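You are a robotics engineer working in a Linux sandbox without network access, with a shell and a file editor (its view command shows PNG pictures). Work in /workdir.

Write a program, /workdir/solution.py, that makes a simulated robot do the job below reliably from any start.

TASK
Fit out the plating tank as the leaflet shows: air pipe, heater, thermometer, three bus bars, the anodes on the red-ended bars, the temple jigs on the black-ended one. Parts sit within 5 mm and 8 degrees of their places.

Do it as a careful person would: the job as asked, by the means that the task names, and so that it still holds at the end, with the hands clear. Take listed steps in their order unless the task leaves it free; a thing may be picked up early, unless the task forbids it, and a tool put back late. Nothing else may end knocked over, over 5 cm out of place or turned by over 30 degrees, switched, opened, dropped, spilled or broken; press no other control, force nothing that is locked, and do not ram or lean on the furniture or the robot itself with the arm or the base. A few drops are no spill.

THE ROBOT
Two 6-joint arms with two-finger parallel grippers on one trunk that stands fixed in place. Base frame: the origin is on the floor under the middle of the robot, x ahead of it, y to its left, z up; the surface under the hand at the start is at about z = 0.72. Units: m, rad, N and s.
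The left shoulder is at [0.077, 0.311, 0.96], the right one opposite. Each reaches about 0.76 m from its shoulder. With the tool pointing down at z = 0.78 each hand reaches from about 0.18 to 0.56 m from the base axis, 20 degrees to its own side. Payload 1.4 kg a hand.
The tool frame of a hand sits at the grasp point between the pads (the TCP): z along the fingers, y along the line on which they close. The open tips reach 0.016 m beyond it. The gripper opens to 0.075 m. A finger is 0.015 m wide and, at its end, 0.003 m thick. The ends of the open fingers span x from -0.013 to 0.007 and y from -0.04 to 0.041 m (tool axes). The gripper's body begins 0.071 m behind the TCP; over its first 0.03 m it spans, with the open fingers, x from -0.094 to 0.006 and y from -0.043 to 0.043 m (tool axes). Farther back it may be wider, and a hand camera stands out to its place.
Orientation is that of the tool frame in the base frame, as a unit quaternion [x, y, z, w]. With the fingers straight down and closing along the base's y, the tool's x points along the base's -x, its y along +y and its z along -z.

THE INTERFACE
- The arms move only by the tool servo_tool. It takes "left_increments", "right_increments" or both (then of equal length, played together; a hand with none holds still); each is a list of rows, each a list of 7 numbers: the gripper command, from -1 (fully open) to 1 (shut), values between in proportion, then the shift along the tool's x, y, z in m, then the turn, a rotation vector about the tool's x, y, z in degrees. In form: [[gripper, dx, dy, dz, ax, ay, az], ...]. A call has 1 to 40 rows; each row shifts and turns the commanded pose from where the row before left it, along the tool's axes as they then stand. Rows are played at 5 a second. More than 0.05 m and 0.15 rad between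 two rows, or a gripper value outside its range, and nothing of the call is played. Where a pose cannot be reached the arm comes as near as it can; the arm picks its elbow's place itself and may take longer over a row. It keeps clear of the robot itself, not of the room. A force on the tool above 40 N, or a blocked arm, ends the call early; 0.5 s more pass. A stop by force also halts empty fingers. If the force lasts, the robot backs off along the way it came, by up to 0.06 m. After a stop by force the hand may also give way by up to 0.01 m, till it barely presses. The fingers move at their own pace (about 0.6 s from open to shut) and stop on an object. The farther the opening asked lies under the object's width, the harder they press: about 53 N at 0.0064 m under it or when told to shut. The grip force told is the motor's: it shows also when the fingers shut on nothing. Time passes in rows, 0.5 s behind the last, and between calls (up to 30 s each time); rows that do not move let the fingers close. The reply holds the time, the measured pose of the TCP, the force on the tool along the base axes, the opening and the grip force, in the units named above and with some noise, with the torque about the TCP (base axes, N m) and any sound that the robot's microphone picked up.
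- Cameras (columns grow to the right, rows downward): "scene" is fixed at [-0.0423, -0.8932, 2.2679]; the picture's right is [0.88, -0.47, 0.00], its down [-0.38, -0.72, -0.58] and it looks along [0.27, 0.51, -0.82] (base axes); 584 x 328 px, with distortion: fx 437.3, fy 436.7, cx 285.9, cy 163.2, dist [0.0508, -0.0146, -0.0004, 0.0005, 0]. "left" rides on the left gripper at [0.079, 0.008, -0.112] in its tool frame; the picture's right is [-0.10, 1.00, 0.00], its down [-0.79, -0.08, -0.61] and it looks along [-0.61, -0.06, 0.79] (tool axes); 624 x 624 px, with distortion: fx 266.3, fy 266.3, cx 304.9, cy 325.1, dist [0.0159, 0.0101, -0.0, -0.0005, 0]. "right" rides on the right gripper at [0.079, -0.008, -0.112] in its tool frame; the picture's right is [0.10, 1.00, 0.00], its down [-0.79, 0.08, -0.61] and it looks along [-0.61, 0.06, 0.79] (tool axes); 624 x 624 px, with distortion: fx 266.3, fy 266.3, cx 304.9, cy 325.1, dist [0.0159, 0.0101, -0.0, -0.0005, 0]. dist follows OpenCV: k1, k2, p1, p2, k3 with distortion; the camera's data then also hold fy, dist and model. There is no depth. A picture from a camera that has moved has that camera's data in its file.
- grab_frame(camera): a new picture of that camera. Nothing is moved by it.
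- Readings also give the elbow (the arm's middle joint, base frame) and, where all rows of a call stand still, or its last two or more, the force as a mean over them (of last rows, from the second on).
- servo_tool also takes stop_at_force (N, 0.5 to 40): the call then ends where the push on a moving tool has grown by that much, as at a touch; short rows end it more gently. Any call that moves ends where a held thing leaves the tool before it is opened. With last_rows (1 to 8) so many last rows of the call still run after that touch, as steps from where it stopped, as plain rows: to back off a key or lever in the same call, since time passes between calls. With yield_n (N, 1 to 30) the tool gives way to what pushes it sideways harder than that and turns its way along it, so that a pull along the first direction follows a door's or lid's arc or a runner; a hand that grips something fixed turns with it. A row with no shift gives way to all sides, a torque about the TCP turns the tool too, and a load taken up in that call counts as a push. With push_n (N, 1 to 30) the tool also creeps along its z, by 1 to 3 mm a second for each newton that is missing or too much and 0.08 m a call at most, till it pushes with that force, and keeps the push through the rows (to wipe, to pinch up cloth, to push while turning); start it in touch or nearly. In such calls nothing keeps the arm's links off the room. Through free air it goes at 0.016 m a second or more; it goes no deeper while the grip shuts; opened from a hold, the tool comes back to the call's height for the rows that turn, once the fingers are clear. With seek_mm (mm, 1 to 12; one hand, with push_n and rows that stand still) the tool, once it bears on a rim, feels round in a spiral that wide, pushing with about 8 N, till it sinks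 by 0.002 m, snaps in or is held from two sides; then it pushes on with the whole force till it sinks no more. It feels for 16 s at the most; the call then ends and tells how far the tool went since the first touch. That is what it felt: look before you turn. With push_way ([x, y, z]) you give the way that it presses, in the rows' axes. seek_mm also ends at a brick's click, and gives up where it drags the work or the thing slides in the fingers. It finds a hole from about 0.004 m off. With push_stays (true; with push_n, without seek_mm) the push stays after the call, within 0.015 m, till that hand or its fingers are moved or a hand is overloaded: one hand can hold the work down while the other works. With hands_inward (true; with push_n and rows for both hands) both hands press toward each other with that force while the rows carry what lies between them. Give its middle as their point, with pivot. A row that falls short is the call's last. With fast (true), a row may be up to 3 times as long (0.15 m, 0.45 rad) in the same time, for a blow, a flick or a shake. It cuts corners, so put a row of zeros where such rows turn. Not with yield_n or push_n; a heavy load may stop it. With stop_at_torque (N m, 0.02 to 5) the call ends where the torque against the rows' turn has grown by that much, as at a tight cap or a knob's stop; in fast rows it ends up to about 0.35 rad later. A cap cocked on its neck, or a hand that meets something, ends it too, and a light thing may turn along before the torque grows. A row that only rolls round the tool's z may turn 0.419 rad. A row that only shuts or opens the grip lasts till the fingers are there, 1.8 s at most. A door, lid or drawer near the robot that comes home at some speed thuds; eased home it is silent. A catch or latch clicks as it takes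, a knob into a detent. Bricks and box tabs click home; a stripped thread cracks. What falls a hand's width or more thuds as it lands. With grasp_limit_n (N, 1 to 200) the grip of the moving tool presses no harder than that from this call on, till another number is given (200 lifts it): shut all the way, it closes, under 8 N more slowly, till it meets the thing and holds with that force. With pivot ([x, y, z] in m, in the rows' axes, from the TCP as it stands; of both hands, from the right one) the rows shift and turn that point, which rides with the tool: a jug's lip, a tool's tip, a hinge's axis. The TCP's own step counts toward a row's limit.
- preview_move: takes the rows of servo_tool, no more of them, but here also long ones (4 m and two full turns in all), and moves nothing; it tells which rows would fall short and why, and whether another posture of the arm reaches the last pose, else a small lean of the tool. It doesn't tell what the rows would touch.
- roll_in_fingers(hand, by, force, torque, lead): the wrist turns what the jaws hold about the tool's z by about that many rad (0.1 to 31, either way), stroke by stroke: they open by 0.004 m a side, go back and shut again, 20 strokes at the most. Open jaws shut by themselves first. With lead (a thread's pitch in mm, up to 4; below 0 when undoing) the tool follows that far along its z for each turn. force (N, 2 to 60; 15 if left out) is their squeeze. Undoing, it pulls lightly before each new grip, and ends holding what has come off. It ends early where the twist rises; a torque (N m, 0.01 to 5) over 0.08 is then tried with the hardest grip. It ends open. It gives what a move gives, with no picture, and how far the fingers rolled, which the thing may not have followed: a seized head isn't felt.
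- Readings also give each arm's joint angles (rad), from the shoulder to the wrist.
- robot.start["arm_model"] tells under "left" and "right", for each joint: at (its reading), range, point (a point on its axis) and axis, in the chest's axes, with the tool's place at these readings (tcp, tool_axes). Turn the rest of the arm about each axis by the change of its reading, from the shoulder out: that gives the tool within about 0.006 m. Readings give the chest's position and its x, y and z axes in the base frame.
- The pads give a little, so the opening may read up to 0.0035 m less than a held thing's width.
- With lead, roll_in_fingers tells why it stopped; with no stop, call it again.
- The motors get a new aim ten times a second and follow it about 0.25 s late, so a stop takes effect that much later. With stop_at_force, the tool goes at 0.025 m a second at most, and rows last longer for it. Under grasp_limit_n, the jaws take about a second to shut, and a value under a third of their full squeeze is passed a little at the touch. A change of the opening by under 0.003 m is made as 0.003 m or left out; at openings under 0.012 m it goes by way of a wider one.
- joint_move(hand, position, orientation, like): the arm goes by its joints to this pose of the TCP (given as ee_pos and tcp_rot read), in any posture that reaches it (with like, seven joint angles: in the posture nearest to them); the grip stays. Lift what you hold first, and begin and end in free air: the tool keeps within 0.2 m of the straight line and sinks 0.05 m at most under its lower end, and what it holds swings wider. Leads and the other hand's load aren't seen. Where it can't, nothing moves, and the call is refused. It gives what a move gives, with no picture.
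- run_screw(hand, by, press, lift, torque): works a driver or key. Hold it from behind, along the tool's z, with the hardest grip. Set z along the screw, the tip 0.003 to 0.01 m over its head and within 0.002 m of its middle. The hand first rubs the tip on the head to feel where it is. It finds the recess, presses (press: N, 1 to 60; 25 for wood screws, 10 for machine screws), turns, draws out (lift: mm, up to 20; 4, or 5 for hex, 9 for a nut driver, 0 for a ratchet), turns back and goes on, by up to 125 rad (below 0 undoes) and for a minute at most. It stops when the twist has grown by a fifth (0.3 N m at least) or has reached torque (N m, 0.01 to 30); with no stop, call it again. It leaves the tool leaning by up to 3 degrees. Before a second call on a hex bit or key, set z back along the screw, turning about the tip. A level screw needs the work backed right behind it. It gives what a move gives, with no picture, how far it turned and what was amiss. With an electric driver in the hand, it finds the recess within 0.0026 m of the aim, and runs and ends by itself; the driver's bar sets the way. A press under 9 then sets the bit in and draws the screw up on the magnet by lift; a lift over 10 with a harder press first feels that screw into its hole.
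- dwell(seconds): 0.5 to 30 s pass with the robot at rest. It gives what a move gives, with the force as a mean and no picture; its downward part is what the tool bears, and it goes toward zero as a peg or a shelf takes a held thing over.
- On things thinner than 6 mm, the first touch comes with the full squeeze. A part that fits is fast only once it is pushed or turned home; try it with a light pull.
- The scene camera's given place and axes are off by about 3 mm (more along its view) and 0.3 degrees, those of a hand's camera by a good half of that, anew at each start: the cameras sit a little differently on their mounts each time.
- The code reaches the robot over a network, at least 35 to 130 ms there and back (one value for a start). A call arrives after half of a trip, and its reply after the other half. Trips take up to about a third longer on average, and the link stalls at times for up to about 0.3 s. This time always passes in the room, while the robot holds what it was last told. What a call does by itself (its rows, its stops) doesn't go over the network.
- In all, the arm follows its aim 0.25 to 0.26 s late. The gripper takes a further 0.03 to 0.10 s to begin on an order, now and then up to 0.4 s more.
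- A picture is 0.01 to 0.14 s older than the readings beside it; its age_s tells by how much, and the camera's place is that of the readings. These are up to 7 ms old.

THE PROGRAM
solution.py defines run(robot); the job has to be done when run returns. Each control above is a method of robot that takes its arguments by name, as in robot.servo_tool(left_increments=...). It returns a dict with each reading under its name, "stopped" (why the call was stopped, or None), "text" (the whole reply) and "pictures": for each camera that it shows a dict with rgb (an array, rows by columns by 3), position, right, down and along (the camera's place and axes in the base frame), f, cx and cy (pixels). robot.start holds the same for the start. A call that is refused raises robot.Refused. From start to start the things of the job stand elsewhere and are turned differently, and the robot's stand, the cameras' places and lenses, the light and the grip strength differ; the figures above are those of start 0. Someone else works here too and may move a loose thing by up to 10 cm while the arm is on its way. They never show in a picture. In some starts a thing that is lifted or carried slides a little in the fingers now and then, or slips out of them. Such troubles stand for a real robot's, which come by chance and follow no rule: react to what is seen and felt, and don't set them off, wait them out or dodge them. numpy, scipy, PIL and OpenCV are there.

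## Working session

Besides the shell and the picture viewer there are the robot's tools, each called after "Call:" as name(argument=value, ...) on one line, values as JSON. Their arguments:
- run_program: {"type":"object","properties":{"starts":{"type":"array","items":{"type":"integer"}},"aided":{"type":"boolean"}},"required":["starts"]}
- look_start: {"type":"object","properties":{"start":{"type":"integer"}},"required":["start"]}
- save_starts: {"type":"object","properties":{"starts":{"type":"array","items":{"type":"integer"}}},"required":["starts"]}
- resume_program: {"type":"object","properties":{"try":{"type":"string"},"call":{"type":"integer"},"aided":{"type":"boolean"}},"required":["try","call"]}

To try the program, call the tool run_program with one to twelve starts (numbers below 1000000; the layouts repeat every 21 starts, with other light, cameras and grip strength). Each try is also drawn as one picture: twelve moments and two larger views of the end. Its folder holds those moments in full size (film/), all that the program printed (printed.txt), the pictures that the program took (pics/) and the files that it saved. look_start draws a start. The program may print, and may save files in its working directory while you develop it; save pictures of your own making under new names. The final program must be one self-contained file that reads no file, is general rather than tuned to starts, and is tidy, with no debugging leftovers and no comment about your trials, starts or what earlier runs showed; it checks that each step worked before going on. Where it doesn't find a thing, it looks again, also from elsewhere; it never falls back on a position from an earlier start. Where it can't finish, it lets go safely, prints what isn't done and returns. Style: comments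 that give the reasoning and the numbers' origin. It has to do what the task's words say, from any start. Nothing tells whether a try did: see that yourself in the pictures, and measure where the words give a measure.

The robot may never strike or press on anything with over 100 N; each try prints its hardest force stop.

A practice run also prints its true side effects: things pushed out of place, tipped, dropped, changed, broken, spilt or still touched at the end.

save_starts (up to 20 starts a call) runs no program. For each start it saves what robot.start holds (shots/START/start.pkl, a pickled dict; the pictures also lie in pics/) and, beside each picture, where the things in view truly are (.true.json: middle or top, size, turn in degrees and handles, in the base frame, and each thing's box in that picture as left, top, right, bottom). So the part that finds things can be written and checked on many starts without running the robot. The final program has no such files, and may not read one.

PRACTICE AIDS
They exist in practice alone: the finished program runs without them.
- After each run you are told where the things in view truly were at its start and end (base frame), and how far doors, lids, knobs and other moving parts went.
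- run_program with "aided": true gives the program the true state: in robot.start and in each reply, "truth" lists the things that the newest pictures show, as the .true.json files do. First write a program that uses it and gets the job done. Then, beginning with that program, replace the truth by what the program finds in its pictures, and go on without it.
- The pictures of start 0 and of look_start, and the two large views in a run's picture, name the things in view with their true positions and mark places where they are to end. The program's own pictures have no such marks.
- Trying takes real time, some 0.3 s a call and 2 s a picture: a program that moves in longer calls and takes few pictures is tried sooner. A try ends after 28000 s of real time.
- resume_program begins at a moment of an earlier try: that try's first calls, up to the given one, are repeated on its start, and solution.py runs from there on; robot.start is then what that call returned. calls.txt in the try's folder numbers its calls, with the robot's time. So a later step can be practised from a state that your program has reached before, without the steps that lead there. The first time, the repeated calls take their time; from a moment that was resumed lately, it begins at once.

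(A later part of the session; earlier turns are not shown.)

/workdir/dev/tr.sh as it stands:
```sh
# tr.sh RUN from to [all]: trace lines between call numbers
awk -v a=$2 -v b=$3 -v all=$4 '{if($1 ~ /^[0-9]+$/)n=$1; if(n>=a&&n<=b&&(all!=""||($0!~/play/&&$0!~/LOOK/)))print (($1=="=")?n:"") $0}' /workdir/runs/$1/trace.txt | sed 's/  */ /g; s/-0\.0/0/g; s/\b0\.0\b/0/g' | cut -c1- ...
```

```bash
cd /workdir && bash dev/tr.sh 029_start97 285 384 all | cut -c1-200; echo; bash dev/tr.sh 029_start93 440 470 all | cut -c1-200; cat src/55_arm.py
```

```text
 285 LOOK r tank 0.76 jig s 0.70 bar r 0.87
285 = jig stand 0.76 grip[-0.2 1.0 37.7][0.3 0.3 -0.1] true[0 0.2 0.3] tilt 0
 286 r play1 at [496 -336 869] miss [-0.4 1.3 0.8] [0.2 -0.2 0.1] trim [0.1 -0.1 0.3] F [-2 -0 2] w 22.5 
 287 r play1 at [497 -337 864] miss [0.2 1.1 0.2] [0.2 -0.1 0.1] trim [0.2 -0.7 0] F [0 -1 3] w 22.5 
 288 r play1 at [498 -337 860] miss [0.3 0.8 0.9] [0.2 -0.1 0] trim [0.2 -1.1 -0.1] F [-3 0 2] w 22.5 
 289 r play1 at [497 -337 854] miss [-0.6 0.8 -0.4] [0.4 0.1 0.1] trim [0 -1.5 -0.5] F [-0 0 3] w 22.5 
 290 r play1 at [498 -338 849] miss [0.5 0.1 -0.6] [0.3 0.2 0] trim [0.3 -1.8 -0.3] F [-10 3 0] w 22.5 
 291 r play1 at [497 -338 845] miss [-0.2 0.4 0] [0.3 0.2 0] trim [0.1 -1.9 -0.1] F [-1 -1 2] w 22.5 
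 292 r play1 at [498 -338 841] miss [-0.1 0.5 1.1] [0.2 -0.1 0] trim [0.2 -2.0 -0.1] F [-1 1 3] w 22.5 
 293 r play1 at [498 -338 836] miss [-0.2 0.1 0.9] [0.2 -0.1 0] trim [0.2 -2.2 -0.5] F [-1 1 2] w 22.5 
 295 LOOK r tank 0.71 jig s 0.73 bar r 0.85
295 = jig stand 0.76 grip[-0.6 2.1 1.7][0.4 0.2 -0.1] true[0.1 0.2 0.3] tilt 0
 296 r play1 at [496 -337 834] miss [-0.5 0.4 -0.9] [0.2 0 -0.1] trim [0 -2.6 -1.0] F [-8 3 1] w 22.5 
 297 r play2 at [497 -337 834] miss [-0.3 0.3 -1.0] [0.3 0.1 -0.1] trim [0 -2.6 -1.0] F [-9 3 0] w 13.2 
 298 r play2 at [497 -337 834] miss [-0.1 0.3 -0.8] [0.3 0 0] trim [0 -2.6 -1.0] F [-9 3 1] w 22.2 
298 SAY Trying again: the fingers did not close on the jig stand.
 299 r play1 at [496 -339 843] miss [-0.4 -1.7 -1.1] [0.1 0.1 -0.2] trim [0.1 -2.7 -0.6] F [2 -1 -3] w 22.2 
 300 r play1 at [496 -339 852] miss [-0.5 -1.5 -1.6] [0.1 0.2 -0.2] trim [0.2 -2.0 -0.2] F [1 -1 -4] w 22.2 
 301 r play1 at [496 -337 862] miss [-1.0 -0.3 -0.3] [0 0.1 -0.1] trim [0.4 -1.5 0.4] F [4 -2 -2] w 22.2 
 302 r play1 at [496 -338 871] miss [-0.6 -1.1 -1.0] [0.1 0.2 -0.2] trim [0.8 -1.3 0.5] F [3 -1 -4] w 22.2 
 303 r play1 at [497 -338 881] miss [0 -0.5 -0.4] [0 0.1 0] trim [1.1 -0.9 0.9] F [3 -1 -3] w 22.2 
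 304 r play1 at [497 -338 890] miss [0.5 -0.5 -0.5] [0 0.1 0] trim [1.1 -0.7 1.1] F [1 -0 -3] w 22.2 
 305 r play1 at [496 -337 900] miss [-0.3 -0.2 0.1] [0 0.1 0] trim [0.9 -0.5 1.3] F [2 -1 -4] w 22.2 
 306 r play1 at [496 -336 910] miss [-0.5 1.0 0.3] [0 0.1 0] trim [1.0 -0.5 1.2] F [2 -2 -4] w 22.2 
 307 r play1 at [498 -338 923] miss [1.3 -0.9 4.0] [-0.1 -0.3 -0.2] trim [1.2 -0.8 1.1] F [-7 2 -2] w 22.2 
307 PICK jig stand right az 180 tilt 16 lean 0
 309 r play73 at [512 -347 930] miss [-0.1 0.3 -1.1] [-0.1 -0.1 -0.5] trim [0 0 0] F [10 -1 2] w 22.2 
 311 LOOK r tank 0.70 jig s 0.70 bar r 0.70
311 = jig stand 0.71 grip[1.0 0.7 89.2][0.2 -0.1 -0.4] true[0 -0.2 0.2] tilt 0
 312 r play1 at [508 -345 880] miss [-4.5 0.9 1.2] [-0.2 0.6 0] trim [0 0 0] F [-1 -0 2] w 22.2 
 314 LOOK r tank 0.75 jig s 0.69 bar r 0.76
314 = jig stand 0.72 grip[0 1.8 40.2][0.6 -0.3 0.1] true[0.1 -0.2 0.1] tilt 0
 315 r play1 at [513 -347 873] miss [1.0 -0.4 -0.3] [-0.3 -0.4 0.1] trim [-0.1 -0.1 -0.4] F [-3 1 1] w 22.2 
 316 r play1 at [512 -347 866] miss [-0.2 -0.2 -2.0] [-0.2 -0.3 0.1] trim [-0.6 0.1 -0.3] F [3 0 1] w 22.2 
 317 r play1 at [512 -347 863] miss [0 -0.2 -0.9] [-0.3 -0.5 0.1] trim [-0.5 0.2 0.5] F [3 0 1] w 22.2 
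 318 r play1 at [513 -348 860] miss [0.3 -0.9 1.3] [-0.3 -0.7 -0.1] trim [-0.6 0.3 0.9] F [0 1 3] w 22.2 
 319 r play1 at [513 -347 855] miss [0.5 -0.4 0.8] [-0.3 -0.7 -0.1] trim [-0.7 0.7 0.4] F [-0 1 2] w 22.2 
 320 r play1 at [513 -347 849] miss [0.8 0.2 -0.2] [-0.3 -0.7 0] trim [-0.9 0.9 0.1] F [-1 0 4] w 22.2 
 321 r play1 at [513 -347 845] miss [0.2 -0.1 0] [-0.3 -0.7 0] trim [-1.3 0.8 0.1] F [0 0 2] w 22.2 
 322 r play1 at [512 -347 840] miss [-0.3 0.2 -0.4] [-0.3 -0.7 0] trim [-1.4 0.9 0.2] F [-1 0 4] w 22.2 
 324 LOOK r tank 0.70 jig s 0.69 bar r 0.69
324 = jig stand 0.68 grip[0.3 2.9 0][0.9 -0.3 0.2] true[0.1 -0.2 0.2] tilt 0
 325 r play1 at [512 -347 839] miss [-0.4 0.3 -0.9] [-0.3 -0.7 0.2] trim [-1.9 0.9 0.4] F [2 -1 1] w 22.2 
 326 r play1 at [513 -347 839] miss [0.7 0.1 -0.4] [-0.2 -0.6 0.1] trim [-1.8 0.8 0.8] F [-9 2 1] w 22.2 
 327 r play2 at [512 -347 840] miss [-0.8 0.1 -0.2] [-0.3 -0.2 0.1] trim [-1.8 0.8 0.8] F [7 -1 4] w 5.8 
 328 r play1 at [505 -364 843] miss [-6.0 1.4 -1.5] [0 0.7 -0.2] trim [-1.8 0.8 0.8] F [-4 2 -8] w 5.8 
 329 r play1 at [503 -362 842] miss [-1.8 1.9 -1.2] [-0.2 -0.3 0.3] trim [-1.8 0.8 0.8] F [8 -2 -2] w 5.8 
 330 r play2 at [503 -362 842] miss [-1.6 2.0 -0.9] [-0.2 -0.3 0.1] trim [-1.8 0.8 0.8] F [1 -1 -2] w 21.7 
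 331 r play1 at [498 -360 852] miss [-4.5 2.2 -0.4] [0 0.3 0] trim [-1.1 0.1 1.1] F [8 -1 -0] w 21.7 
 332 r play1 at [503 -362 866] miss [-0.3 0.2 3.8] [-0.2 0 -0.2] trim [0.1 -0.8 1.3] F [-5 1 -0] w 21.7 
 333 r play1 at [501 -361 871] miss [-1.8 0.9 -1.0] [0 0.6 -0.1] trim [0.2 -0.9 0.1] F [1 -0 -3] w 21.7 
 334 r play1 at [501 -362 881] miss [-2.2 0.3 -1.1] [0 0.4 -0.1] trim [0.9 -1.3 0.5] F [1 0 -4] w 21.7 
 335 r play1 at [501 -362 892] miss [-1.2 0 -0.7] [-0.1 0.3 -0.1] trim [1.8 -1.4 0.9] F [2 -0 -3] w 21.7 
 336 r play1 at [502 -361 904] miss [-1.0 1.0 1.5] [-0.1 0.3 -0.1] trim [2.3 -1.4 1.2] F [1 0 -3] w 21.7 
 337 r play1 at [503 -362 914] miss [0.1 0.2 1.8] [0 0 -0.1] trim [2.7 -1.8 0.6] F [-2 1 -2] w 21.7 
 338 r play1 at [502 -361 923] miss [-0.2 0.7 0.3] [0 0.2 -0.1] trim [2.7 -1.8 -0.1] F [-1 0 -3] w 21.7 
338 FIND jig stand
 340 r play48 at [369 -250 1049] miss [-3.9 -0.2 -1.4] [-0.2 0.7 0.5] trim [0 0 0] F [5 -0 2] w 21.7 
 342 LOOK r tank 0.79 anode 0.68 bar r 0.70
342 PICK bus bar right az 180 tilt 31 lean 14
 343 r play26 at [408 -28 933] miss [-3.3 -0.7 -2.1] [-0.3 0.6 -0.3] trim [0 0 0] F [-3 -2 0] w 21.7 
 345 LOOK r tank 0.82 anode 0.66 heate 0.78 bar r 0.80
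345 = bus bar 0.92 grip[0.8 1.9 183.3][0.2 -0.1 0] true[0.7 1.1 0.2] tilt 0
 346 r play1 at [405 -25 784] miss [-6.0 -0.5 -3.8] [-0.5 0.9 0.2] trim [0 0 0] F [-4 -2 1] w 21.7 
 348 LOOK r tank 0.77 bar r 0.82
348 = bus bar 0.87 grip[-1.3 -2.9 33.9][-0.3 -0.2 0.3] true[0.7 1.1 0.2] tilt 0
 349 r play1 at [412 -25 783] miss [0 0.8 -0.1] [0.2 0.1 0] trim [0.9 -0.2 1.2] F [-5 -2 1] w 21.7 
 350 r play1 at [412 -24 779] miss [0.6 1.9 0.8] [0.3 -0.2 0] trim [0.9 -0.6 1.3] F [-0 0 3] w 21.7 
 351 r play1 at [413 -26 774] miss [1.0 -0.2 0] [0.2 -0.1 -0.3] trim [0.6 -1.3 0.9] F [-1 1 2] w 21.7 
 352 r play1 at [412 -25 769] miss [0.1 0.2 0.2] [0.3 -0.2 -0.2] trim [0.3 -1.3 0.9] F [-1 0 3] w 21.7 
 353 r play1 at [412 -26 764] miss [0.3 -0.2 0] [0.3 -0.2 -0.2] trim [0.2 -1.4 0.8] F [-1 -0 3] w 21.7 
 354 r play1 at [411 -24 760] miss [-0.3 1.1 0.6] [0.3 -0.2 0] trim [0.1 -1.3 0.8] F [-1 -1 2] w 21.7 
 355 r play1 at [411 -24 755] miss [-0.7 1.4 1.1] [0.5 -0.4 -0.1] trim [0.2 -1.8 0.6] F [-0 -1 3] w 21.7 
 356 r play1 at [411 -25 749] miss [-0.4 0.4 -0.2] [0.4 -0.3 -0.1] trim [0.4 -2.4 0.1] F [0 -1 3] w 21.7 
 358 LOOK r tank 0.84 bar r 0.71
358 = bus bar 0.74 grip[-0.6 0.5 -1.2][0.6 0.3 -0.1] true[1.0 1.2 0] tilt 0
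 359 r play1 at [413 -26 751] miss [1.3 0.1 0.5] [0.4 -0.6 -0.2] trim [0.2 -2.5 0.2] F [-2 -0 -3] w 21.7 
 360 r play1 at [412 -26 751] miss [0.3 -0.7 0.6] [0.1 -0.3 -0.3] trim [-0.3 -2.5 0] F [-2 -1 -2] w 21.7 
 361 r play2 at [412 -27 750] miss [0.6 -1.4 0.2] [0.2 -0.2 -0.3] trim [-0.3 -2.5 0] F [2 3 -0] w 5.7 
 363 LOOK r tank 0.85 bar r 0.81
363 = bus bar 0.78 grip[0.8 0 -0.1][-0.2 0.4 -0.1] true[1.2 0.5 0.5] tilt 0
 364 r play1 at [411 -28 751] miss [-1.1 -1.1 -2.5] [0 0 0] trim [-0.8 -1.9 -0.1] F [4 4 -4] w 5.7 
 365 r play1 at [411 -29 754] miss [-1.2 -1.2 -1.5] [0.1 -0.1 -0.1] trim [-0.4 -1.4 0.9] F [4 3 -7] w 5.7 
 366 r play1 at [410 -29 757] miss [-2.1 -1.1 -1.3] [-0.1 0.3 0] trim [0.1 -1.0 1.5] F [-0 0 -7] w 5.7 
 367 r play1 at [410 -28 761] miss [-1.9 0 -0.5] [-0.1 0.4 0.1] trim [1.0 -0.5 2.0] F [1 0 -7] w 5.7 
 368 r play1 at [411 -28 772] miss [-0.2 -0.8 0] [-0.1 0.2 -0.1] trim [1.8 -0.5 2.3] F [0 1 -6] w 5.7 
 369 r play1 at [411 -28 784] miss [-0.2 -0.7 1.1] [-0.2 0.3 0] trim [1.9 -0.2 2.3] F [-1 -0 -6] w 5.7 
 370 r play1 at [411 -29 794] miss [-0.5 -1.0 -0.6] [-0.3 0.6 0] trim [2.0 0.1 1.8] F [1 1 -6] w 5.7 
 372 LOOK r tank 0.76 bar r 0.86
372 = bus bar 0.78 grip[0.7 0.1 0][0 0.5 0] true[1.2 1.5 -0.4] tilt 1
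372 PUT bus bar tank u 0 v 48 lean 14
 373 r play36 at [411 -27 841] miss [0 0 0] [0 0 0] trim [0 0 0] F [2 -1 -1] w 0 stopped in row 4 (right hand): the held thing left the tool; the commanded pose is now the measured one 
373 SAY Trying again: the right arm was stopped on its way.
 374 r play1 at [413 -28 851] miss [1.5 -0.8 -0.2] [0.2 -0.3 -0.2] trim [0 0 0] F [1 -0 -4] w 0 
 375 r play1 at [413 -27 861] miss [1.4 -0.2 0.2] [0.2 -0.4 0.1] trim [-0.6 0.3 0.1] F [0 1 -3] w 0 
 376 r play1 at [411 -27 871] miss [0.2 0.5 0.8] [0.2 -0.5 0.3] trim [-1.2 0.4 0] F [0 0 -4] w 0 
 377 r play1 at [411 -28 880] miss [0 -0.2 -0.2] [0.2 -0.4 0.1] trim [-1.3 0.1 -0.3] F [0 1 -3] w 0 
 378 r play1 at [411 -27 891] miss [-0.3 0.1 0.9] [0.2 -0.5 0.3] trim [-1.3 0.2 -0.3] F [1 0 -4] w 0 
 379 r play1 at [410 -28 900] miss [-0.6 -0.5 0.9] [0.2 -0.4 0.1] trim [-1.2 0.1 -0.6] F [1 1 -3] w 0 
 380 r play1 at [411 -28 910] miss [0.4 0.2 0.1] [0.2 -0.5 0.3] trim [-1.0 0.4 -1.0] F [1 0 -3] w 0 
 381 r play1 at [412 -28 918] miss [0.7 -0.1 -0.7] [0.2 -0.4 0.1] trim [-1.2 0.3 -1.0] F [2 1 -3] w 0 
 382 r play1 at [410 -29 928] miss [-0.4 -0.8 -1.1] [0.1 -0.4 0.2] trim [-1.5 0.3 -0.8] F [1 0 -4] w 0 
382 FIND far red bar
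 384 r play12 at [409 -24 947] miss [-0.2 -0.3 -1.7] [-0.1 0.5 -0.1] trim [0 0 0] F [4 3 -0] w 75.0 

 440 r play1 at [374 -25 783] miss [3.5 0.8 1.8] [0.3 -0.6 -0.2] trim [-0.4 1.2 0] F [0 -0 3] w 21.6 
 441 r play1 at [371 -25 778] miss [1.3 1.0 1.0] [0.3 -0.4 -0.1] trim [-1.6 0.9 -0.7] F [0 -1 3] w 21.6 
 442 r play1 at [370 -24 772] miss [0.1 1.1 0.4] [0.3 -0.4 -0.1] trim [-2.2 0.5 -1.1] F [1 -2 3] w 21.6 
 443 r play1 at [370 -25 767] miss [-0.3 0.7 -0.6] [0.3 -0.4 -0.1] trim [-2.3 0.1 -1.3] F [-0 -0 3] w 21.6 
 444 r play1 at [370 -25 763] miss [0.2 0.1 0.5] [0.3 -0.4 -0.1] trim [-2.2 -0.2 -1.0] F [0 -0 2] w 21.6 
 445 r play1 at [369 -25 758] miss [-0.6 0.4 -0.1] [0.3 -0.4 -0.1] trim [-2.3 -0.3 -1.2] F [-0 -0 3] w 21.6 
 446 r play1 at [370 -26 753] miss [0 0 -0.2] [0.3 -0.4 -0.1] trim [-2.1 -0.5 -1.2] F [0 -1 3] w 21.6 
 448 LOOK r tank 0.69 anode 0.82 heate 0.77 bar r 0.77
448 = bus bar 0.74 grip[0.4 0.1 -1.5][0.5 0.1 -0.1] true[1.1 -0.5 -0.1] tilt 0
 449 r play1 at [370 -25 752] miss [0.2 0.1 -1.0] [0.4 -0.4 -0.2] trim [-2.2 -0.4 -0.6] F [-3 -2 3] w 21.6 
 450 r play2 at [370 -25 752] miss [-0.5 0.9 -0.6] [0.3 -0.5 -0.1] trim [-2.2 -0.4 -0.6] F [2 0 1] w 5.7 
 452 LOOK r tank 0.73 anode 0.88 bar r 0.82
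452 = bus bar 0.78 grip[-0.1 0 -1.6][-0.1 0.7 -0.2] true[1.1 -0.1 0] tilt 0
 453 r play1 at [369 -26 754] miss [-1.2 -0.7 -1.7] [0.2 -0.2 -0.1] trim [-2.1 -0.4 -0.1] F [5 3 -5] w 5.7 
 454 r play1 at [369 -26 760] miss [-0.7 -0.5 0.2] [0.2 -0.1 -0.3] trim [-1.7 -0.2 0.6] F [0 -0 -7] w 5.7 
 455 r play1 at [369 -26 763] miss [-0.6 -0.7 -0.4] [0 0 -0.2] trim [-1.4 0 0.5] F [0 1 -8] w 5.7 
 456 r play1 at [369 -25 773] miss [-0.9 -0.2 -1.3] [-0.1 0.1 -0.1] trim [-1.2 0.3 0.6] F [1 0 -8] w 5.7 
 457 r play1 at [369 -25 785] miss [-1.0 0.4 -0.6] [0 0 0] trim [-0.8 0.4 1.1] F [2 0 -6] w 5.7 
 458 r play1 at [370 -25 797] miss [0 -0.2 0.3] [-0.1 -0.2 -0.4] trim [-0.4 0.2 1.4] F [0 2 -7] w 5.7 
 460 LOOK r tank 0.71 anode 0.73 bar r 0.87
460 = bus bar 0.82 grip[0 0 -1.7][-0.1 0.6 -0.1] true[0.7 -0.8 -0.4] tilt 1
460 PUT bus bar tank u 0 v -48 lean 4
 461 r play39 at [370 -26 847] miss [0 0 0] [0 0 0] trim [0 0 0] F [1 -1 -1] w 0 stopped in row 4 (right hand): the held thing left the tool; the commanded pose is now the measured one 
461 SAY Trying again: the right arm was stopped on its way.
 462 r play1 at [371 -26 856] miss [1.0 -0.3 0.3] [0.3 -0.5 0] trim [0 0 0] F [-0 1 -3] w 0 
 463 r play1 at [371 -25 867] miss [0.7 0.7 1.0] [0.3 -0.5 0.1] trim [-0.4 0.1 -0.1] F [-0 0 -4] w 0 
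 464 r play1 at [372 -26 875] miss [1.2 0.1 -0.3] [0.2 -0.3 0] trim [-0.7 -0.2 -0.5] F [0 0 -4] w 0 
 465 r play1 at [371 -25 884] miss [0.5 0.7 -0.4] [0.3 -0.2 0.2] trim [-1.2 -0.2 -0.4] F [-0 0 -3] w 0 
 466 r play1 at [371 -25 894] miss [0.4 0.8 -0.1] [0.3 -0.2 0.2] trim [-1.4 -0.5 -0.2] F [1 0 -4] w 0 
 467 r play1 at [371 -26 904] miss [0.1 0.3 0.4] [0.3 -0.2 0.2] trim [-1.6 -0.9 -0.2] F [0 -1 -3] w 0 
 468 r play1 at [370 -26 913] miss [-1.1 -0.3 0] [0.2 -0.2 0.2] trim [-1.7 -1.0 -0.4] F [1 0 -3] w 0 
 469 r play1 at [371 -26 922] miss [-0.2 0.4 0] [0.2 -0.2 0.2] trim [-1.2 -0.9 -0.3] F [0 0 -4] w 0 
 470 r play1 at [371 -26 932] miss [0.5 -0.2 0.2] [0.3 -0.3 0.1] trim [-1.2 -1.0 -0.4] F [0 1 -3] w 0 
470 FIND near red bar
# ------------------------------------------------------------------- the arms

class Trouble(Exception):
    """A step did not go as planned."""


class Stuck(Exception):
    """Trying again would not help."""


def raised(M, height):
    return shift(z=height) @ M


def subdivide(poses, step):
    """The poses after the first, with more between them at most step mm or step / 4 degrees apart."""
    result = []
    for A, B in zip(poses, poses[1:]):
        count = int(max(distance(A, B) / MM, 4 * angle_between(A, B)) / step) + 1
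        result += [between(A, B, k / count) for k in range(1, count + 1)]
    return result


class Arm:
    """Moves one hand to true poses, as far as the belief knows the arm's errors.

    Three poses are kept in the motors' terms: where they read, where they are meant to
    read (the aim), and the command. The command leads each joint by what its friction
    will cost, and adds trims that are learnt from the misses."""

    DRAG = np.array([1.5, 4, 4, 10, 11, 9]) * 1e-3  # rad by which a joint trails a slow command
    FINGERTIPS = np.array([[0, 0, 8 * MM]])

    def __init__(self, robot, belief, side):
        self.robot, self.side = robot, side
        self.linkage = Linkage(robot.start, side)
        self.links = Links(belief, self.linkage)
        self.hand = Frame(belief, self.links, np.eye(4), slack(0.5, 0.5, 0.5, 0.2, 0.2, 0.2))
        self.read = self.aim = self.command = self.linkage.tool(self.linkage.at_start)
        self.mount = inv(self.read) @ camera_pose(robot.start["pictures"][side])
        self.camera = Frame(belief, self.hand, self.mount, slack(1.2, 1.2, 2, 0.2, 0.2, 0.2))
        self.lead, self.joint_trim, self.trim = np.zeros(6), np.zeros(6), np.zeros(3)
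        self.grip, self.opening = -1.0, robot.start[side + "_grip_width"] / MM
        self.force, self.rides_high = np.zeros(3), 0.0  # the latter: how far above its aim the free hand came to rest
        self.in_step = False  # whether self.command is exactly the robot's own commanded pose
        self.held = self.first_hold = None  # the part in the hand, and its pose there when it was taken

    def shapes(self):
        """Hand and arm as they stand now."""
        _, points, axes = self.links.chain()
        limbs = [(LIMB, pose(np.c_[way, axes[1], np.cross(way, axes[1])], a))
                 for a, way in zip(points[1:3], unit(np.diff(points[1:4], axis=0)))]
        return hand_shapes(self.hand.pose, self.opening) + limbs

    def note(self, reply):
        self.read, self.opening = tool_pose(reply, self.side), reply[self.side + "_grip_width"] / MM
        self.force = reply[self.side + "_wrist_force"]
        self.links.read(self.linkage.angles(self.read))

    def wait(self, seconds=0.5):
        self.note(self.robot.dwell(seconds=seconds))

    def picture(self):
        self.wait()
        # A picture's pose has more digits than a reading, so it serves as the reading.
        view = View(self.robot.grab_frame(camera=self.side)["pictures"][self.side])
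        self.read = view.pose @ inv(self.mount)
        self.links.read(self.linkage.angles(self.read))
        return view

    def get_in_step(self):
        """Stay where the hand is, by a move after which the commanded pose is known exactly."""
        here = self.read
        self.note(self.robot.joint_move(hand=self.side, position=here[:3, 3].tolist(),
                                        orientation=Rotation.from_matrix(here[:3, :3]).as_quat().tolist(),
                                        like=self.linkage.readings(self.linkage.angles(here)).tolist()))
        self.aim, self.command, self.in_step = here, here, True

    def play(self, commands, pace, **options):
        """Command these poses in turn, at pace mm a row. False if the robot stopped short."""
        way = [self.command] + subdivide([self.command] + commands, pace)
        for first in range(0, len(way) - 1, 40):
            stretch = way[first:first + 41]
            steps = [inv(A) @ B for A, B in zip(stretch, stretch[1:])]
            rows = [[self.grip, *D[:3, 3].tolist(), *np.degrees(rotvec(D)).tolist()] for D in steps]
            reply = self.robot.servo_tool(**{self.side + "_increments": rows}, **options)
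            self.note(reply)
            if reply["stopped"]:
                # The robot leaves its command on the way, as far along as the tool got, unless it says otherwise.
                on_the_way = min(stretch[:1] + subdivide(stretch, 1), key=lambda M: distance(M, self.read))
                self.command = self.read if "now the measured" in reply["stopped"] else on_the_way
                self.aim, self.in_step = self.read, False
                return False
            self.command = stretch[-1]
        return True

    def aim_at(self, tool):
        """Make this true pose the aim, and return the command for it."""
        q = self.links.motors_for(tool @ inv(self.hand.value))
        self.lead = (self.lead + 4 * (q - self.linkage.angles(self.aim)) / self.DRAG).clip(-1, 1)
        self.aim = self.linkage.tool(q)
        return pose(p=self.trim) @ self.linkage.tool(q + self.lead * self.DRAG + self.joint_trim)

    def miss(self, points):
        """The way from where these points of the hand are to their aim."""
        return apply(self.aim, points) - apply(self.read, points)

    def trim_wrist(self, gain):
        """Take back a share of the last miss in direction, and return that miss (rad)."""
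        miss = self.linkage.angles(self.aim) - self.links.q
        miss = np.array([miss[1:4].sum(), miss[4], miss[5]])  # the three pitches add up
        self.joint_trim[3:] += gain * miss.clip(-0.03, 0.03)
        return np.abs(miss).max()

    def go(self, tools, pace=30):
        """Straight from pose to pose, through free air. What it falls short by is mostly sag, and starts the trims."""
        self.trim, self.joint_trim = np.zeros(3), np.zeros(6)
        if not self.play([self.aim_at(tool) for tool in tools], pace):
            raise Trouble("the %s arm was stopped on its way" % self.side)
        self.trim_wrist(0.8)
        self.rides_high = max(0.0, self.read[2, 3] - self.aim[2, 3])

    def step_to(self, tool, points):
        """One short, slow step that takes back 0.4 of the last miss of these points.

        Each step scatters by about half a millimetre, so taking back more would only add noise."""
        self.trim = (self.trim + 0.4 * self.miss(points).mean(0).clip(-3 * MM, 3 * MM)).clip(-10 * MM, 10 * MM)
        return self.play([self.aim_at(tool)], 12, stop_at_force=40)

    def settle(self, tool, points, within):
        """In free air, turn the hand to this pose and bring these points to within so many mm."""
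        for _ in range(5):
            self.step_to(tool, points)
            if self.trim_wrist(0.4) < 0.012 and np.linalg.norm(self.miss(points), axis=1).max() < within * MM:
                break

    def is_held_back(self, way):
        """Whether something holds the rising hand down or the sinking hand up.

        Friction alone reads as up to 4 N, and the heaviest part adds as much. A hard touch gives 9 N at
        4 mm above the command; one at the far end of a long part is softer, and shows only in the height."""
        if way[2] > -0.5:
            return way[2] > 0.5 and self.force[2] < -9
        above = self.read[2, 3] - self.linkage.tool(self.linkage.angles(self.aim) + self.joint_trim)[2, 3] - self.trim[2]
        return above > (3.5 * MM if self.force[2] > 5 else 6.5 * MM + self.rides_high)

    def creep(self, start, end, points, step):
        """From one pose to the next in short steps. False, and no longer pressing, if the hand is held back."""
        way, free = unit(apply(end, points).mean(0) - apply(start, points).mean(0)), self.trim
        for tool in subdivide([start, end], step):
            for again in range(4):
                moving = self.step_to(tool, points)
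                lag = self.miss(points).mean(0) @ way
                if not moving or (again and lag > 2.5 * MM and self.is_held_back(way)):
                    self.trim, self.aim = free, self.read
                    self.play([self.aim_at(self.hand.pose)], 12)
                    return False
                if lag < 3 * MM:
                    break
            free = self.trim if lag < 1.5 * MM else free
        return True

    def open_to(self, width):
        """Set the fingers; 0 shuts them with full force."""
        self.grip = float(np.clip(1 - width / 37.5, -1, 1))
        self.play([self.command] * 2, 12)
```

```bash
cd /workdir && ls runs | sed 's/_start.*//' | sort | uniq -c | tr '\n' ' '; echo; for r in runs/02[1-9]_*; do if [ -f $r/trace.txt ]; then awk -v r=$r '/PICK|PUT/{last=$0} /left the tool/{print r, last, "|", $1, $5,$6,$7; want=1} /fallen out/{if(!want){print r, last, "| fallen", $1; want=1}} /FOUND|Giving/{if(want){print "      ->", $0; want=0}}' $r/trace.txt; fi; done | cut -c1-170; bash dev/tr.sh 029_start97 275 284 all | cut -c1-200
```

```text
     10 021       8 022       4 023       4 024       4 025      12 026      12 027      12 028      12 029 
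runs/022_start45 44 PUT air pipe tank u 0 v 0 lean 0 | 66 [538 44 897]
      -> 74 FOUND air pipe [1.5 0.3 0.3][-0.2 -0.3 -0.7]
runs/023_start23 548 PUT anode tank u 49 v 49 lean 0 | fallen 557
      -> 559 FOUND anode [-7.4 9.1 1.5][25.5 1.8 1.0]
runs/023_start23 612 PICK anode right az 90 tilt 55 lean 0 | fallen 673
      -> 739 FOUND anode [-2.3 0.6 0.3][-4.7 0.2 -0.0]
runs/023_start23 868 PUT anode tank u -50 v 47 lean 0 | fallen 894
      -> 1148 FOUND jig [-7.6 0.4 0.0][-2.5 0.0 0.0]
runs/023_start23 1186 PUT jig tank u 60 v 0 lean 0 | fallen 1225
      -> 1231 FOUND jig [-12.0 0.6 -0.1][-3.1 0.2 -0.4]
runs/023_start23 1368 PUT jig tank u -60 v -1 lean 0 | fallen 1393
      -> 1395 FOUND jig [9.9 0.8 0.1][-3.2 -0.0 0.2]
runs/023_start46 547 PUT anode tank u -50 v -47 lean 0 | fallen 574
      -> 580 FOUND anode [-1.6 0.5 0.6][-4.7 -0.0 -0.3]
runs/023_start46 621 PUT anode tank u 49 v 49 lean 0 | fallen 640
      -> 747 FOUND anode [0.0 0.4 0.4][-6.1 0.1 0.2]
runs/023_start46 748 PICK anode left az 90 tilt 43 lean 0 | fallen 786
      -> 788 FOUND anode [-1.4 0.5 0.2][-4.9 0.2 0.0]
runs/023_start46 829 PUT anode tank u -50 v -48 lean 0 | fallen 850
      -> 856 FOUND anode [-17.8 7.2 -3.9][-16.3 -2.9 3.4]
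runs/023_start46 1081 PUT anode tank u -50 v -49 lean 0 | fallen 1100
      -> 1104 FOUND anode [0.4 -0.5 -0.2][-0.5 0.0 -0.1]
runs/023_start46 1105 PICK jig right az 90 tilt 34 lean 0 | fallen 1143
      -> 1145 FOUND jig [-0.3 14.0 -0.2][29.4 0.3 -0.3]
runs/023_start46 1220 PUT jig tank u -61 v 1 lean 0 | fallen 1251
      -> 1254 FOUND jig [11.9 2.3 -1.2][-3.3 0.2 0.2]
runs/023_start46 1294 PUT jig tank u -61 v -0 lean 0 | fallen 1318
      -> 1320 FOUND jig [6.4 -0.2 -0.2][-0.6 -0.1 -0.1]
runs/023_start49 574 PUT anode tank u -50 v -48 lean 0 | fallen 584
      -> 586 FOUND anode [2.3 0.1 0.5][-4.6 0.1 -0.1]
runs/023_start49 630 PUT anode tank u 49 v 48 lean 0 | fallen 633
      -> 698 FOUND anode [-1.3 0.5 0.5][-4.8 0.1 -0.0]
runs/023_start49 754 PUT anode tank u -50 v -49 lean 0 | fallen 764
      -> 789 FOUND anode [21.7 10.8 -10.5][-5.3 6.1 7.1]
runs/023_start49 1106 PICK anode left az 90 tilt 52 lean 0 | fallen 1147
      -> 1149 FOUND anode [-4.3 0.3 0.5][-4.5 -0.4 -0.6]
runs/023_start49 1150 PICK anode left az 90 tilt 52 lean 0 | fallen 1188
      -> 1190 FOUND anode [-5.8 -0.6 0.3][-2.4 0.2 0.3]
runs/023_start49 1733 PUT anode tank u -50 v -48 lean 0 | fallen 1742
      -> 1744 FOUND anode [3.2 0.5 0.4][-4.4 -0.1 -0.8]
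runs/023_start49 1787 PUT jig tank u 60 v 1 lean 0 | fallen 1813
      -> 1815 FOUND jig [-11.7 4.6 1.1][-2.8 1.9 -2.3]
runs/023_start49 1816 PICK jig right az 90 tilt 43 lean 0 | fallen 1856
      -> 1858 FOUND jig [-10.2 2.3 0.4][-0.9 1.8 -1.4]
runs/023_start49 1995 PUT jig tank u -60 v -1 lean 0 | fallen 2012
      -> 2014 FOUND jig [8.1 1.0 0.1][-5.8 0.2 0.0]
runs/023_start49 2089 PUT jig tank u -60 v -0 lean 0 | fallen 2099
runs/023_start55 662 PUT anode tank u -51 v -48 lean 0 | fallen 671
      -> 673 FOUND anode [1.5 2.1 3.3][-16.1 -1.2 -0.6]
runs/023_start55 896 PUT anode tank u -50 v 49 lean 4 | fallen 932
      -> 938 FOUND anode [-1.0 0.2 0.5][-5.5 -0.0 0.1]
runs/023_start55 939 PICK anode left az 90 tilt 40 lean 0 | fallen 976
      -> 978 FOUND anode [-1.3 -2.2 4.1][-3.0 -0.3 -0.1]
runs/023_start55 1016 PUT anode tank u -51 v -49 lean 0 | fallen 1042
      -> 1048 FOUND anode [-0.6 0.3 0.6][-4.0 0.0 -0.3]
runs/023_start55 1179 PUT anode tank u -51 v -49 lean 0 | fallen 1182
      -> 1199 FOUND anode [18.1 13.3 -3.0][-26.1 0.2 -5.8]
runs/023_start55 1303 PICK jig right az 90 tilt 31 lean 0 | fallen 1341
      -> 1343 FOUND jig [1.8 0.0 0.3][-2.6 0.0 0.1]
runs/023_start55 1381 PUT jig tank u 59 v 0 lean 0 | fallen 1391
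      -> 1396 FOUND jig [2.8 -4.8 -2.6][41.5 -1.9 0.5]
runs/024_start43 49 PUT air pipe tank u 0 v 0 lean 0 | fallen 67
      -> 88 FOUND air pipe [0.0 0.0 0.0][0.0 0.0 0.0]
runs/024_start43 130 PUT heater tank u -111 v 26 lean 0 | fallen 157
      -> 398 FOUND bus bar [0.0 0.0 0.0][0.0 0.0 0.0]
runs/024_start43 432 PUT bus bar tank u 0 v -48 lean 0 | fallen 436
      -> 460 FOUND bus bar [1.0 -13.2 8.1][-0.5 -0.1 0.5]
runs/024_start43 494 PUT bus bar tank u 0 v -48 lean 0 | fallen 504
      -> 529 FOUND bus bar [0.0 0.0 0.0][0.0 0.0 0.0]
runs/024_start66 50 PUT air pipe tank u 0 v 0 lean 0 | fallen 76
      -> 101 FOUND air pipe [0.0 0.0 0.0][0.0 0.0 0.0]
runs/024_start66 142 PUT heater tank u -111 v 26 lean 0 | fallen 152
      -> 456 FOUND bus bar [0.0 0.0 0.0][0.0 0.0 0.0]
runs/024_start66 491 PUT bus bar tank u 0 v -48 lean 0 | fallen 501
      -> 527 FOUND bus bar [0.0 0.0 0.0][0.0 0.0 0.0]
runs/024_start70 47 PUT air pipe tank u 0 v 0 lean 0 | fallen 57
      -> 78 FOUND air pipe [0.0 0.0 0.0][0.0 0.0 0.0]
runs/024_start70 118 PUT heater tank u -111 v 26 lean 0 | fallen 137
      -> 470 FOUND bus bar [0.0 0.0 0.0][0.0 0.0 0.0]
runs/024_start76 48 PUT air pipe tank u 0 v 0 lean 0 | fallen 66
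      -> 87 FOUND air pipe [0.0 0.0 0.0][0.0 0.0 0.0]
runs/024_start76 129 PUT heater tank u -111 v 26 lean 0 | fallen 157
      -> 364 FOUND bus bar [0.0 0.0 0.0][0.0 0.0 0.0]
runs/024_start76 399 PUT bus bar tank u 0 v 0 lean 2 | fallen 410
      -> 435 FOUND bus bar [0.0 0.0 0.0][0.0 0.0 0.0]
runs/024_start76 471 PUT bus bar tank u 0 v -48 lean 0 | fallen 481
      -> 506 FOUND bus bar [0.0 0.0 0.0][0.0 0.0 0.0]
runs/025_start44 506 PICK anode right az 90 tilt 55 lean 0 | fallen 550
      -> 572 FOUND anode [13.5 46.4 -93.1][-89.6 5.1 -5.8]
runs/025_start44 822 PUT anode tank u -51 v -48 lean 0 | fallen 855
      -> 878 FOUND anode [-0.7 0.4 0.1][-5.0 0.2 0.2]
runs/025_start44 918 PUT anode tank u -51 v 49 lean 0 | fallen 928
      -> 949 FOUND anode [0.7 18.7 -24.5][-17.1 -0.1 3.2]
runs/025_start44 1330 PUT anode tank u 50 v -49 lean 0 | fallen 1340
      -> 1360 FOUND anode [2.1 32.5 -26.9][-23.9 0.5 -1.8]
runs/025_start44 1699 PUT jig tank u 60 v 1 lean 0 | fallen 1738
      -> 1762 FOUND jig [9.6 68.2 38.4][-19.2 -85.9 144.6]
runs/025_start47 564 PUT anode tank u -51 v -48 lean 0 | fallen 584
      -> 667 FOUND anode [-100.1 -21.0 -10.2][76.3 -63.2 -69.6]
runs/025_start47 920 PUT anode tank u -51 v -49 lean 0 | fallen 938
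      -> 959 FOUND anode [-99.8 -21.0 -8.9][76.2 -62.6 -73.3]
runs/025_start47 1361 PUT jig tank u 60 v 1 lean 0 | fallen 1386
      -> 1408 FOUND jig [-12.0 0.4 0.5][-3.3 0.3 -0.0]
runs/025_start47 1470 PUT jig tank u 60 v 0 lean 0 | fallen 1495
      -> 1517 FOUND jig [-11.2 -0.1 0.4][-1.5 -0.5 -0.3]
runs/025_start47 1680 PUT jig tank u -60 v 0 lean 0 | fallen 1683
      -> 1705 FOUND jig [105.9 84.0 28.5][59.1 3.8 4.8]
runs/025_start48 587 PICK anode right az 90 tilt 46 lean 0 | fallen 629
      -> 651 FOUND anode [-0.1 26.7 -32.5][-33.2 6.9 -22.5]
runs/025_start48 883 PUT anode tank u -51 v 48 lean 4 | fallen 902
      -> 924 FOUND anode [-0.4 26.3 -32.8][-33.4 6.6 -22.8]
runs/025_start48 1788 PUT anode tank u -50 v -49 lean 0 | fallen 1808
      -> 1829 FOUND anode [-0.2 114.0 -25.4][-20.1 0.2 -0.2]
runs/025_start48 2080 PUT jig tank u 59 v 1 lean 0 | fallen 2118
      -> 2143 FOUND jig [-9.2 0.6 0.4][-3.1 -0.3 -0.9]
runs/025_start48 2185 PUT jig tank u 59 v 0 lean 0 | fallen 2217
      -> 2239 FOUND jig [-11.5 0.6 -0.1][-2.8 0.0 -0.4]
runs/025_start48 2402 PUT jig tank u -61 v 1 lean 0 | fallen 2412
      -> 2434 FOUND jig [-31.9 58.5 39.2][58.5 5.9 3.3]
runs/025_start50 553 PUT anode tank u -51 v -48 lean 0 | fallen 590
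      -> 613 FOUND anode [0.2 0.5 0.5][-5.4 0.0 0.0]
runs/025_start50 656 PUT anode tank u 49 v 49 lean 0 | fallen 659
      -> 681 FOUND anode [45.9 -95.0 -110.5][67.1 64.5 73.9]
runs/025_start50 724 PICK anode left az 90 tilt 43 lean 0 | fallen 762
      -> 781 FOUND anode [-4.8 0.8 0.0][-5.1 -0.1 0.2]
runs/025_start50 824 PUT anode tank u -51 v -49 lean 0 | fallen 834
      -> 853 FOUND anode [1.6 31.8 -27.2][-26.1 0.0 1.4]
runs/025_start50 1610 PUT anode tank u -51 v -49 lean 0 | fallen 1620
      -> 1639 FOUND anode [1.0 150.0 -8.6][-113.5 0.4 0.4]
runs/025_start50 1891 PUT jig tank u 59 v -0 lean 0 | fallen 1923
      -> 1947 FOUND jig [-10.2 0.5 0.1][-1.7 0.0 0.4]
runs/025_start50 2009 PUT jig tank u 59 v -0 lean 0 | fallen 2019
      -> 2041 FOUND jig [-16.7 1.0 -0.1][-2.9 0.6 0.7]
runs/025_start50 2205 PUT jig tank u -61 v -0 lean 0 | fallen 2230
      -> 2252 FOUND jig [41.8 74.5 36.4][60.1 -0.3 3.3]
runs/026_start58 275 PICK thermometer right az 110 tilt 40 lean 0 | 305 [385 184 889]
      -> 334 SAY Giving up: the thermometer is not to be seen.
runs/027_start68 688 PICK anode left az 90 tilt 43 lean 0 | 721 [555 236 893]
      -> 737 FOUND anode [-0.1 0.7 0.4][-5.2 0.1 0.1]
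runs/028_start84 688 PICK anode left az 90 tilt 49 lean 4 | 720 [505 244 890]
      -> 736 FOUND anode [3.4 0.8 0.1][-4.7 0.2 0.1]
runs/029_start93 460 PUT bus bar tank u 0 v -48 lean 4 | 461 [370 -26 847]
      -> 492 FOUND bus bar [2.4 0.0 0.1][0.6 -0.2 0.0]
runs/029_start96 1033 PICK anode left az 90 tilt 43 lean 0 | 1065 [619 210 909]
      -> 1080 FOUND anode [-1.0 1.0 0.4][-5.3 -0.1 1.1]
runs/029_start97 372 PUT bus bar tank u 0 v 48 lean 14 | 373 [411 -27 841]
      -> 404 FOUND bus bar [2.7 3.1 -0.8][-58.1 0.0 -0.0]
 275 LOOK r tank 0.76 anode 0.65 jig s 0.73
275 = thermometer 0.64 seat[2.4 -2.1 0.8][-1.1 -0.8 0.3] sd[1.2 1.4 0.9] grip[-0.6 -1.1 33.2][1.5 1.3 1.2] true[2.7 3.3 0.8] tilt 0
 276 r play1 at [563 -188 908] miss [-0.6 -1.1 -0.1] [0.2 -0.7 0.3] trim [-2.1 -1.6 -0.4] F [4 2 -3] w 42.4 
 277 r play1 at [563 -188 916] miss [0 -1.6 -1.1] [0.2 -0.8 0.3] trim [-1.9 -1.2 -0.4] F [0 1 -3] w 42.4 
 278 r play1 at [563 -188 927] miss [-0.2 -0.7 0.5] [0.3 -0.7 0.5] trim [-1.9 -0.5 0] F [1 0 -4] w 42.4 
278 PICK jig stand right az 180 tilt 25 lean 0
 280 r play43 at [497 -339 928] miss [0 -0.7 1.3] [0 -0.6 0.1] trim [0 0 0] F [-1 1 1] w 22.5 
 282 LOOK r tank 0.69 jig s 0.70 bar r 0.87
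282 = jig stand 0.78 grip[0.6 2.9 91.6][1.0 0 0.3] true[-0.2 0.3 0.3] tilt 0
 283 r play1 at [495 -338 874] miss [-2.4 0.3 0.1] [0.2 0 -0.1] trim [0 0 0] F [-7 3 1] w 22.5 
```

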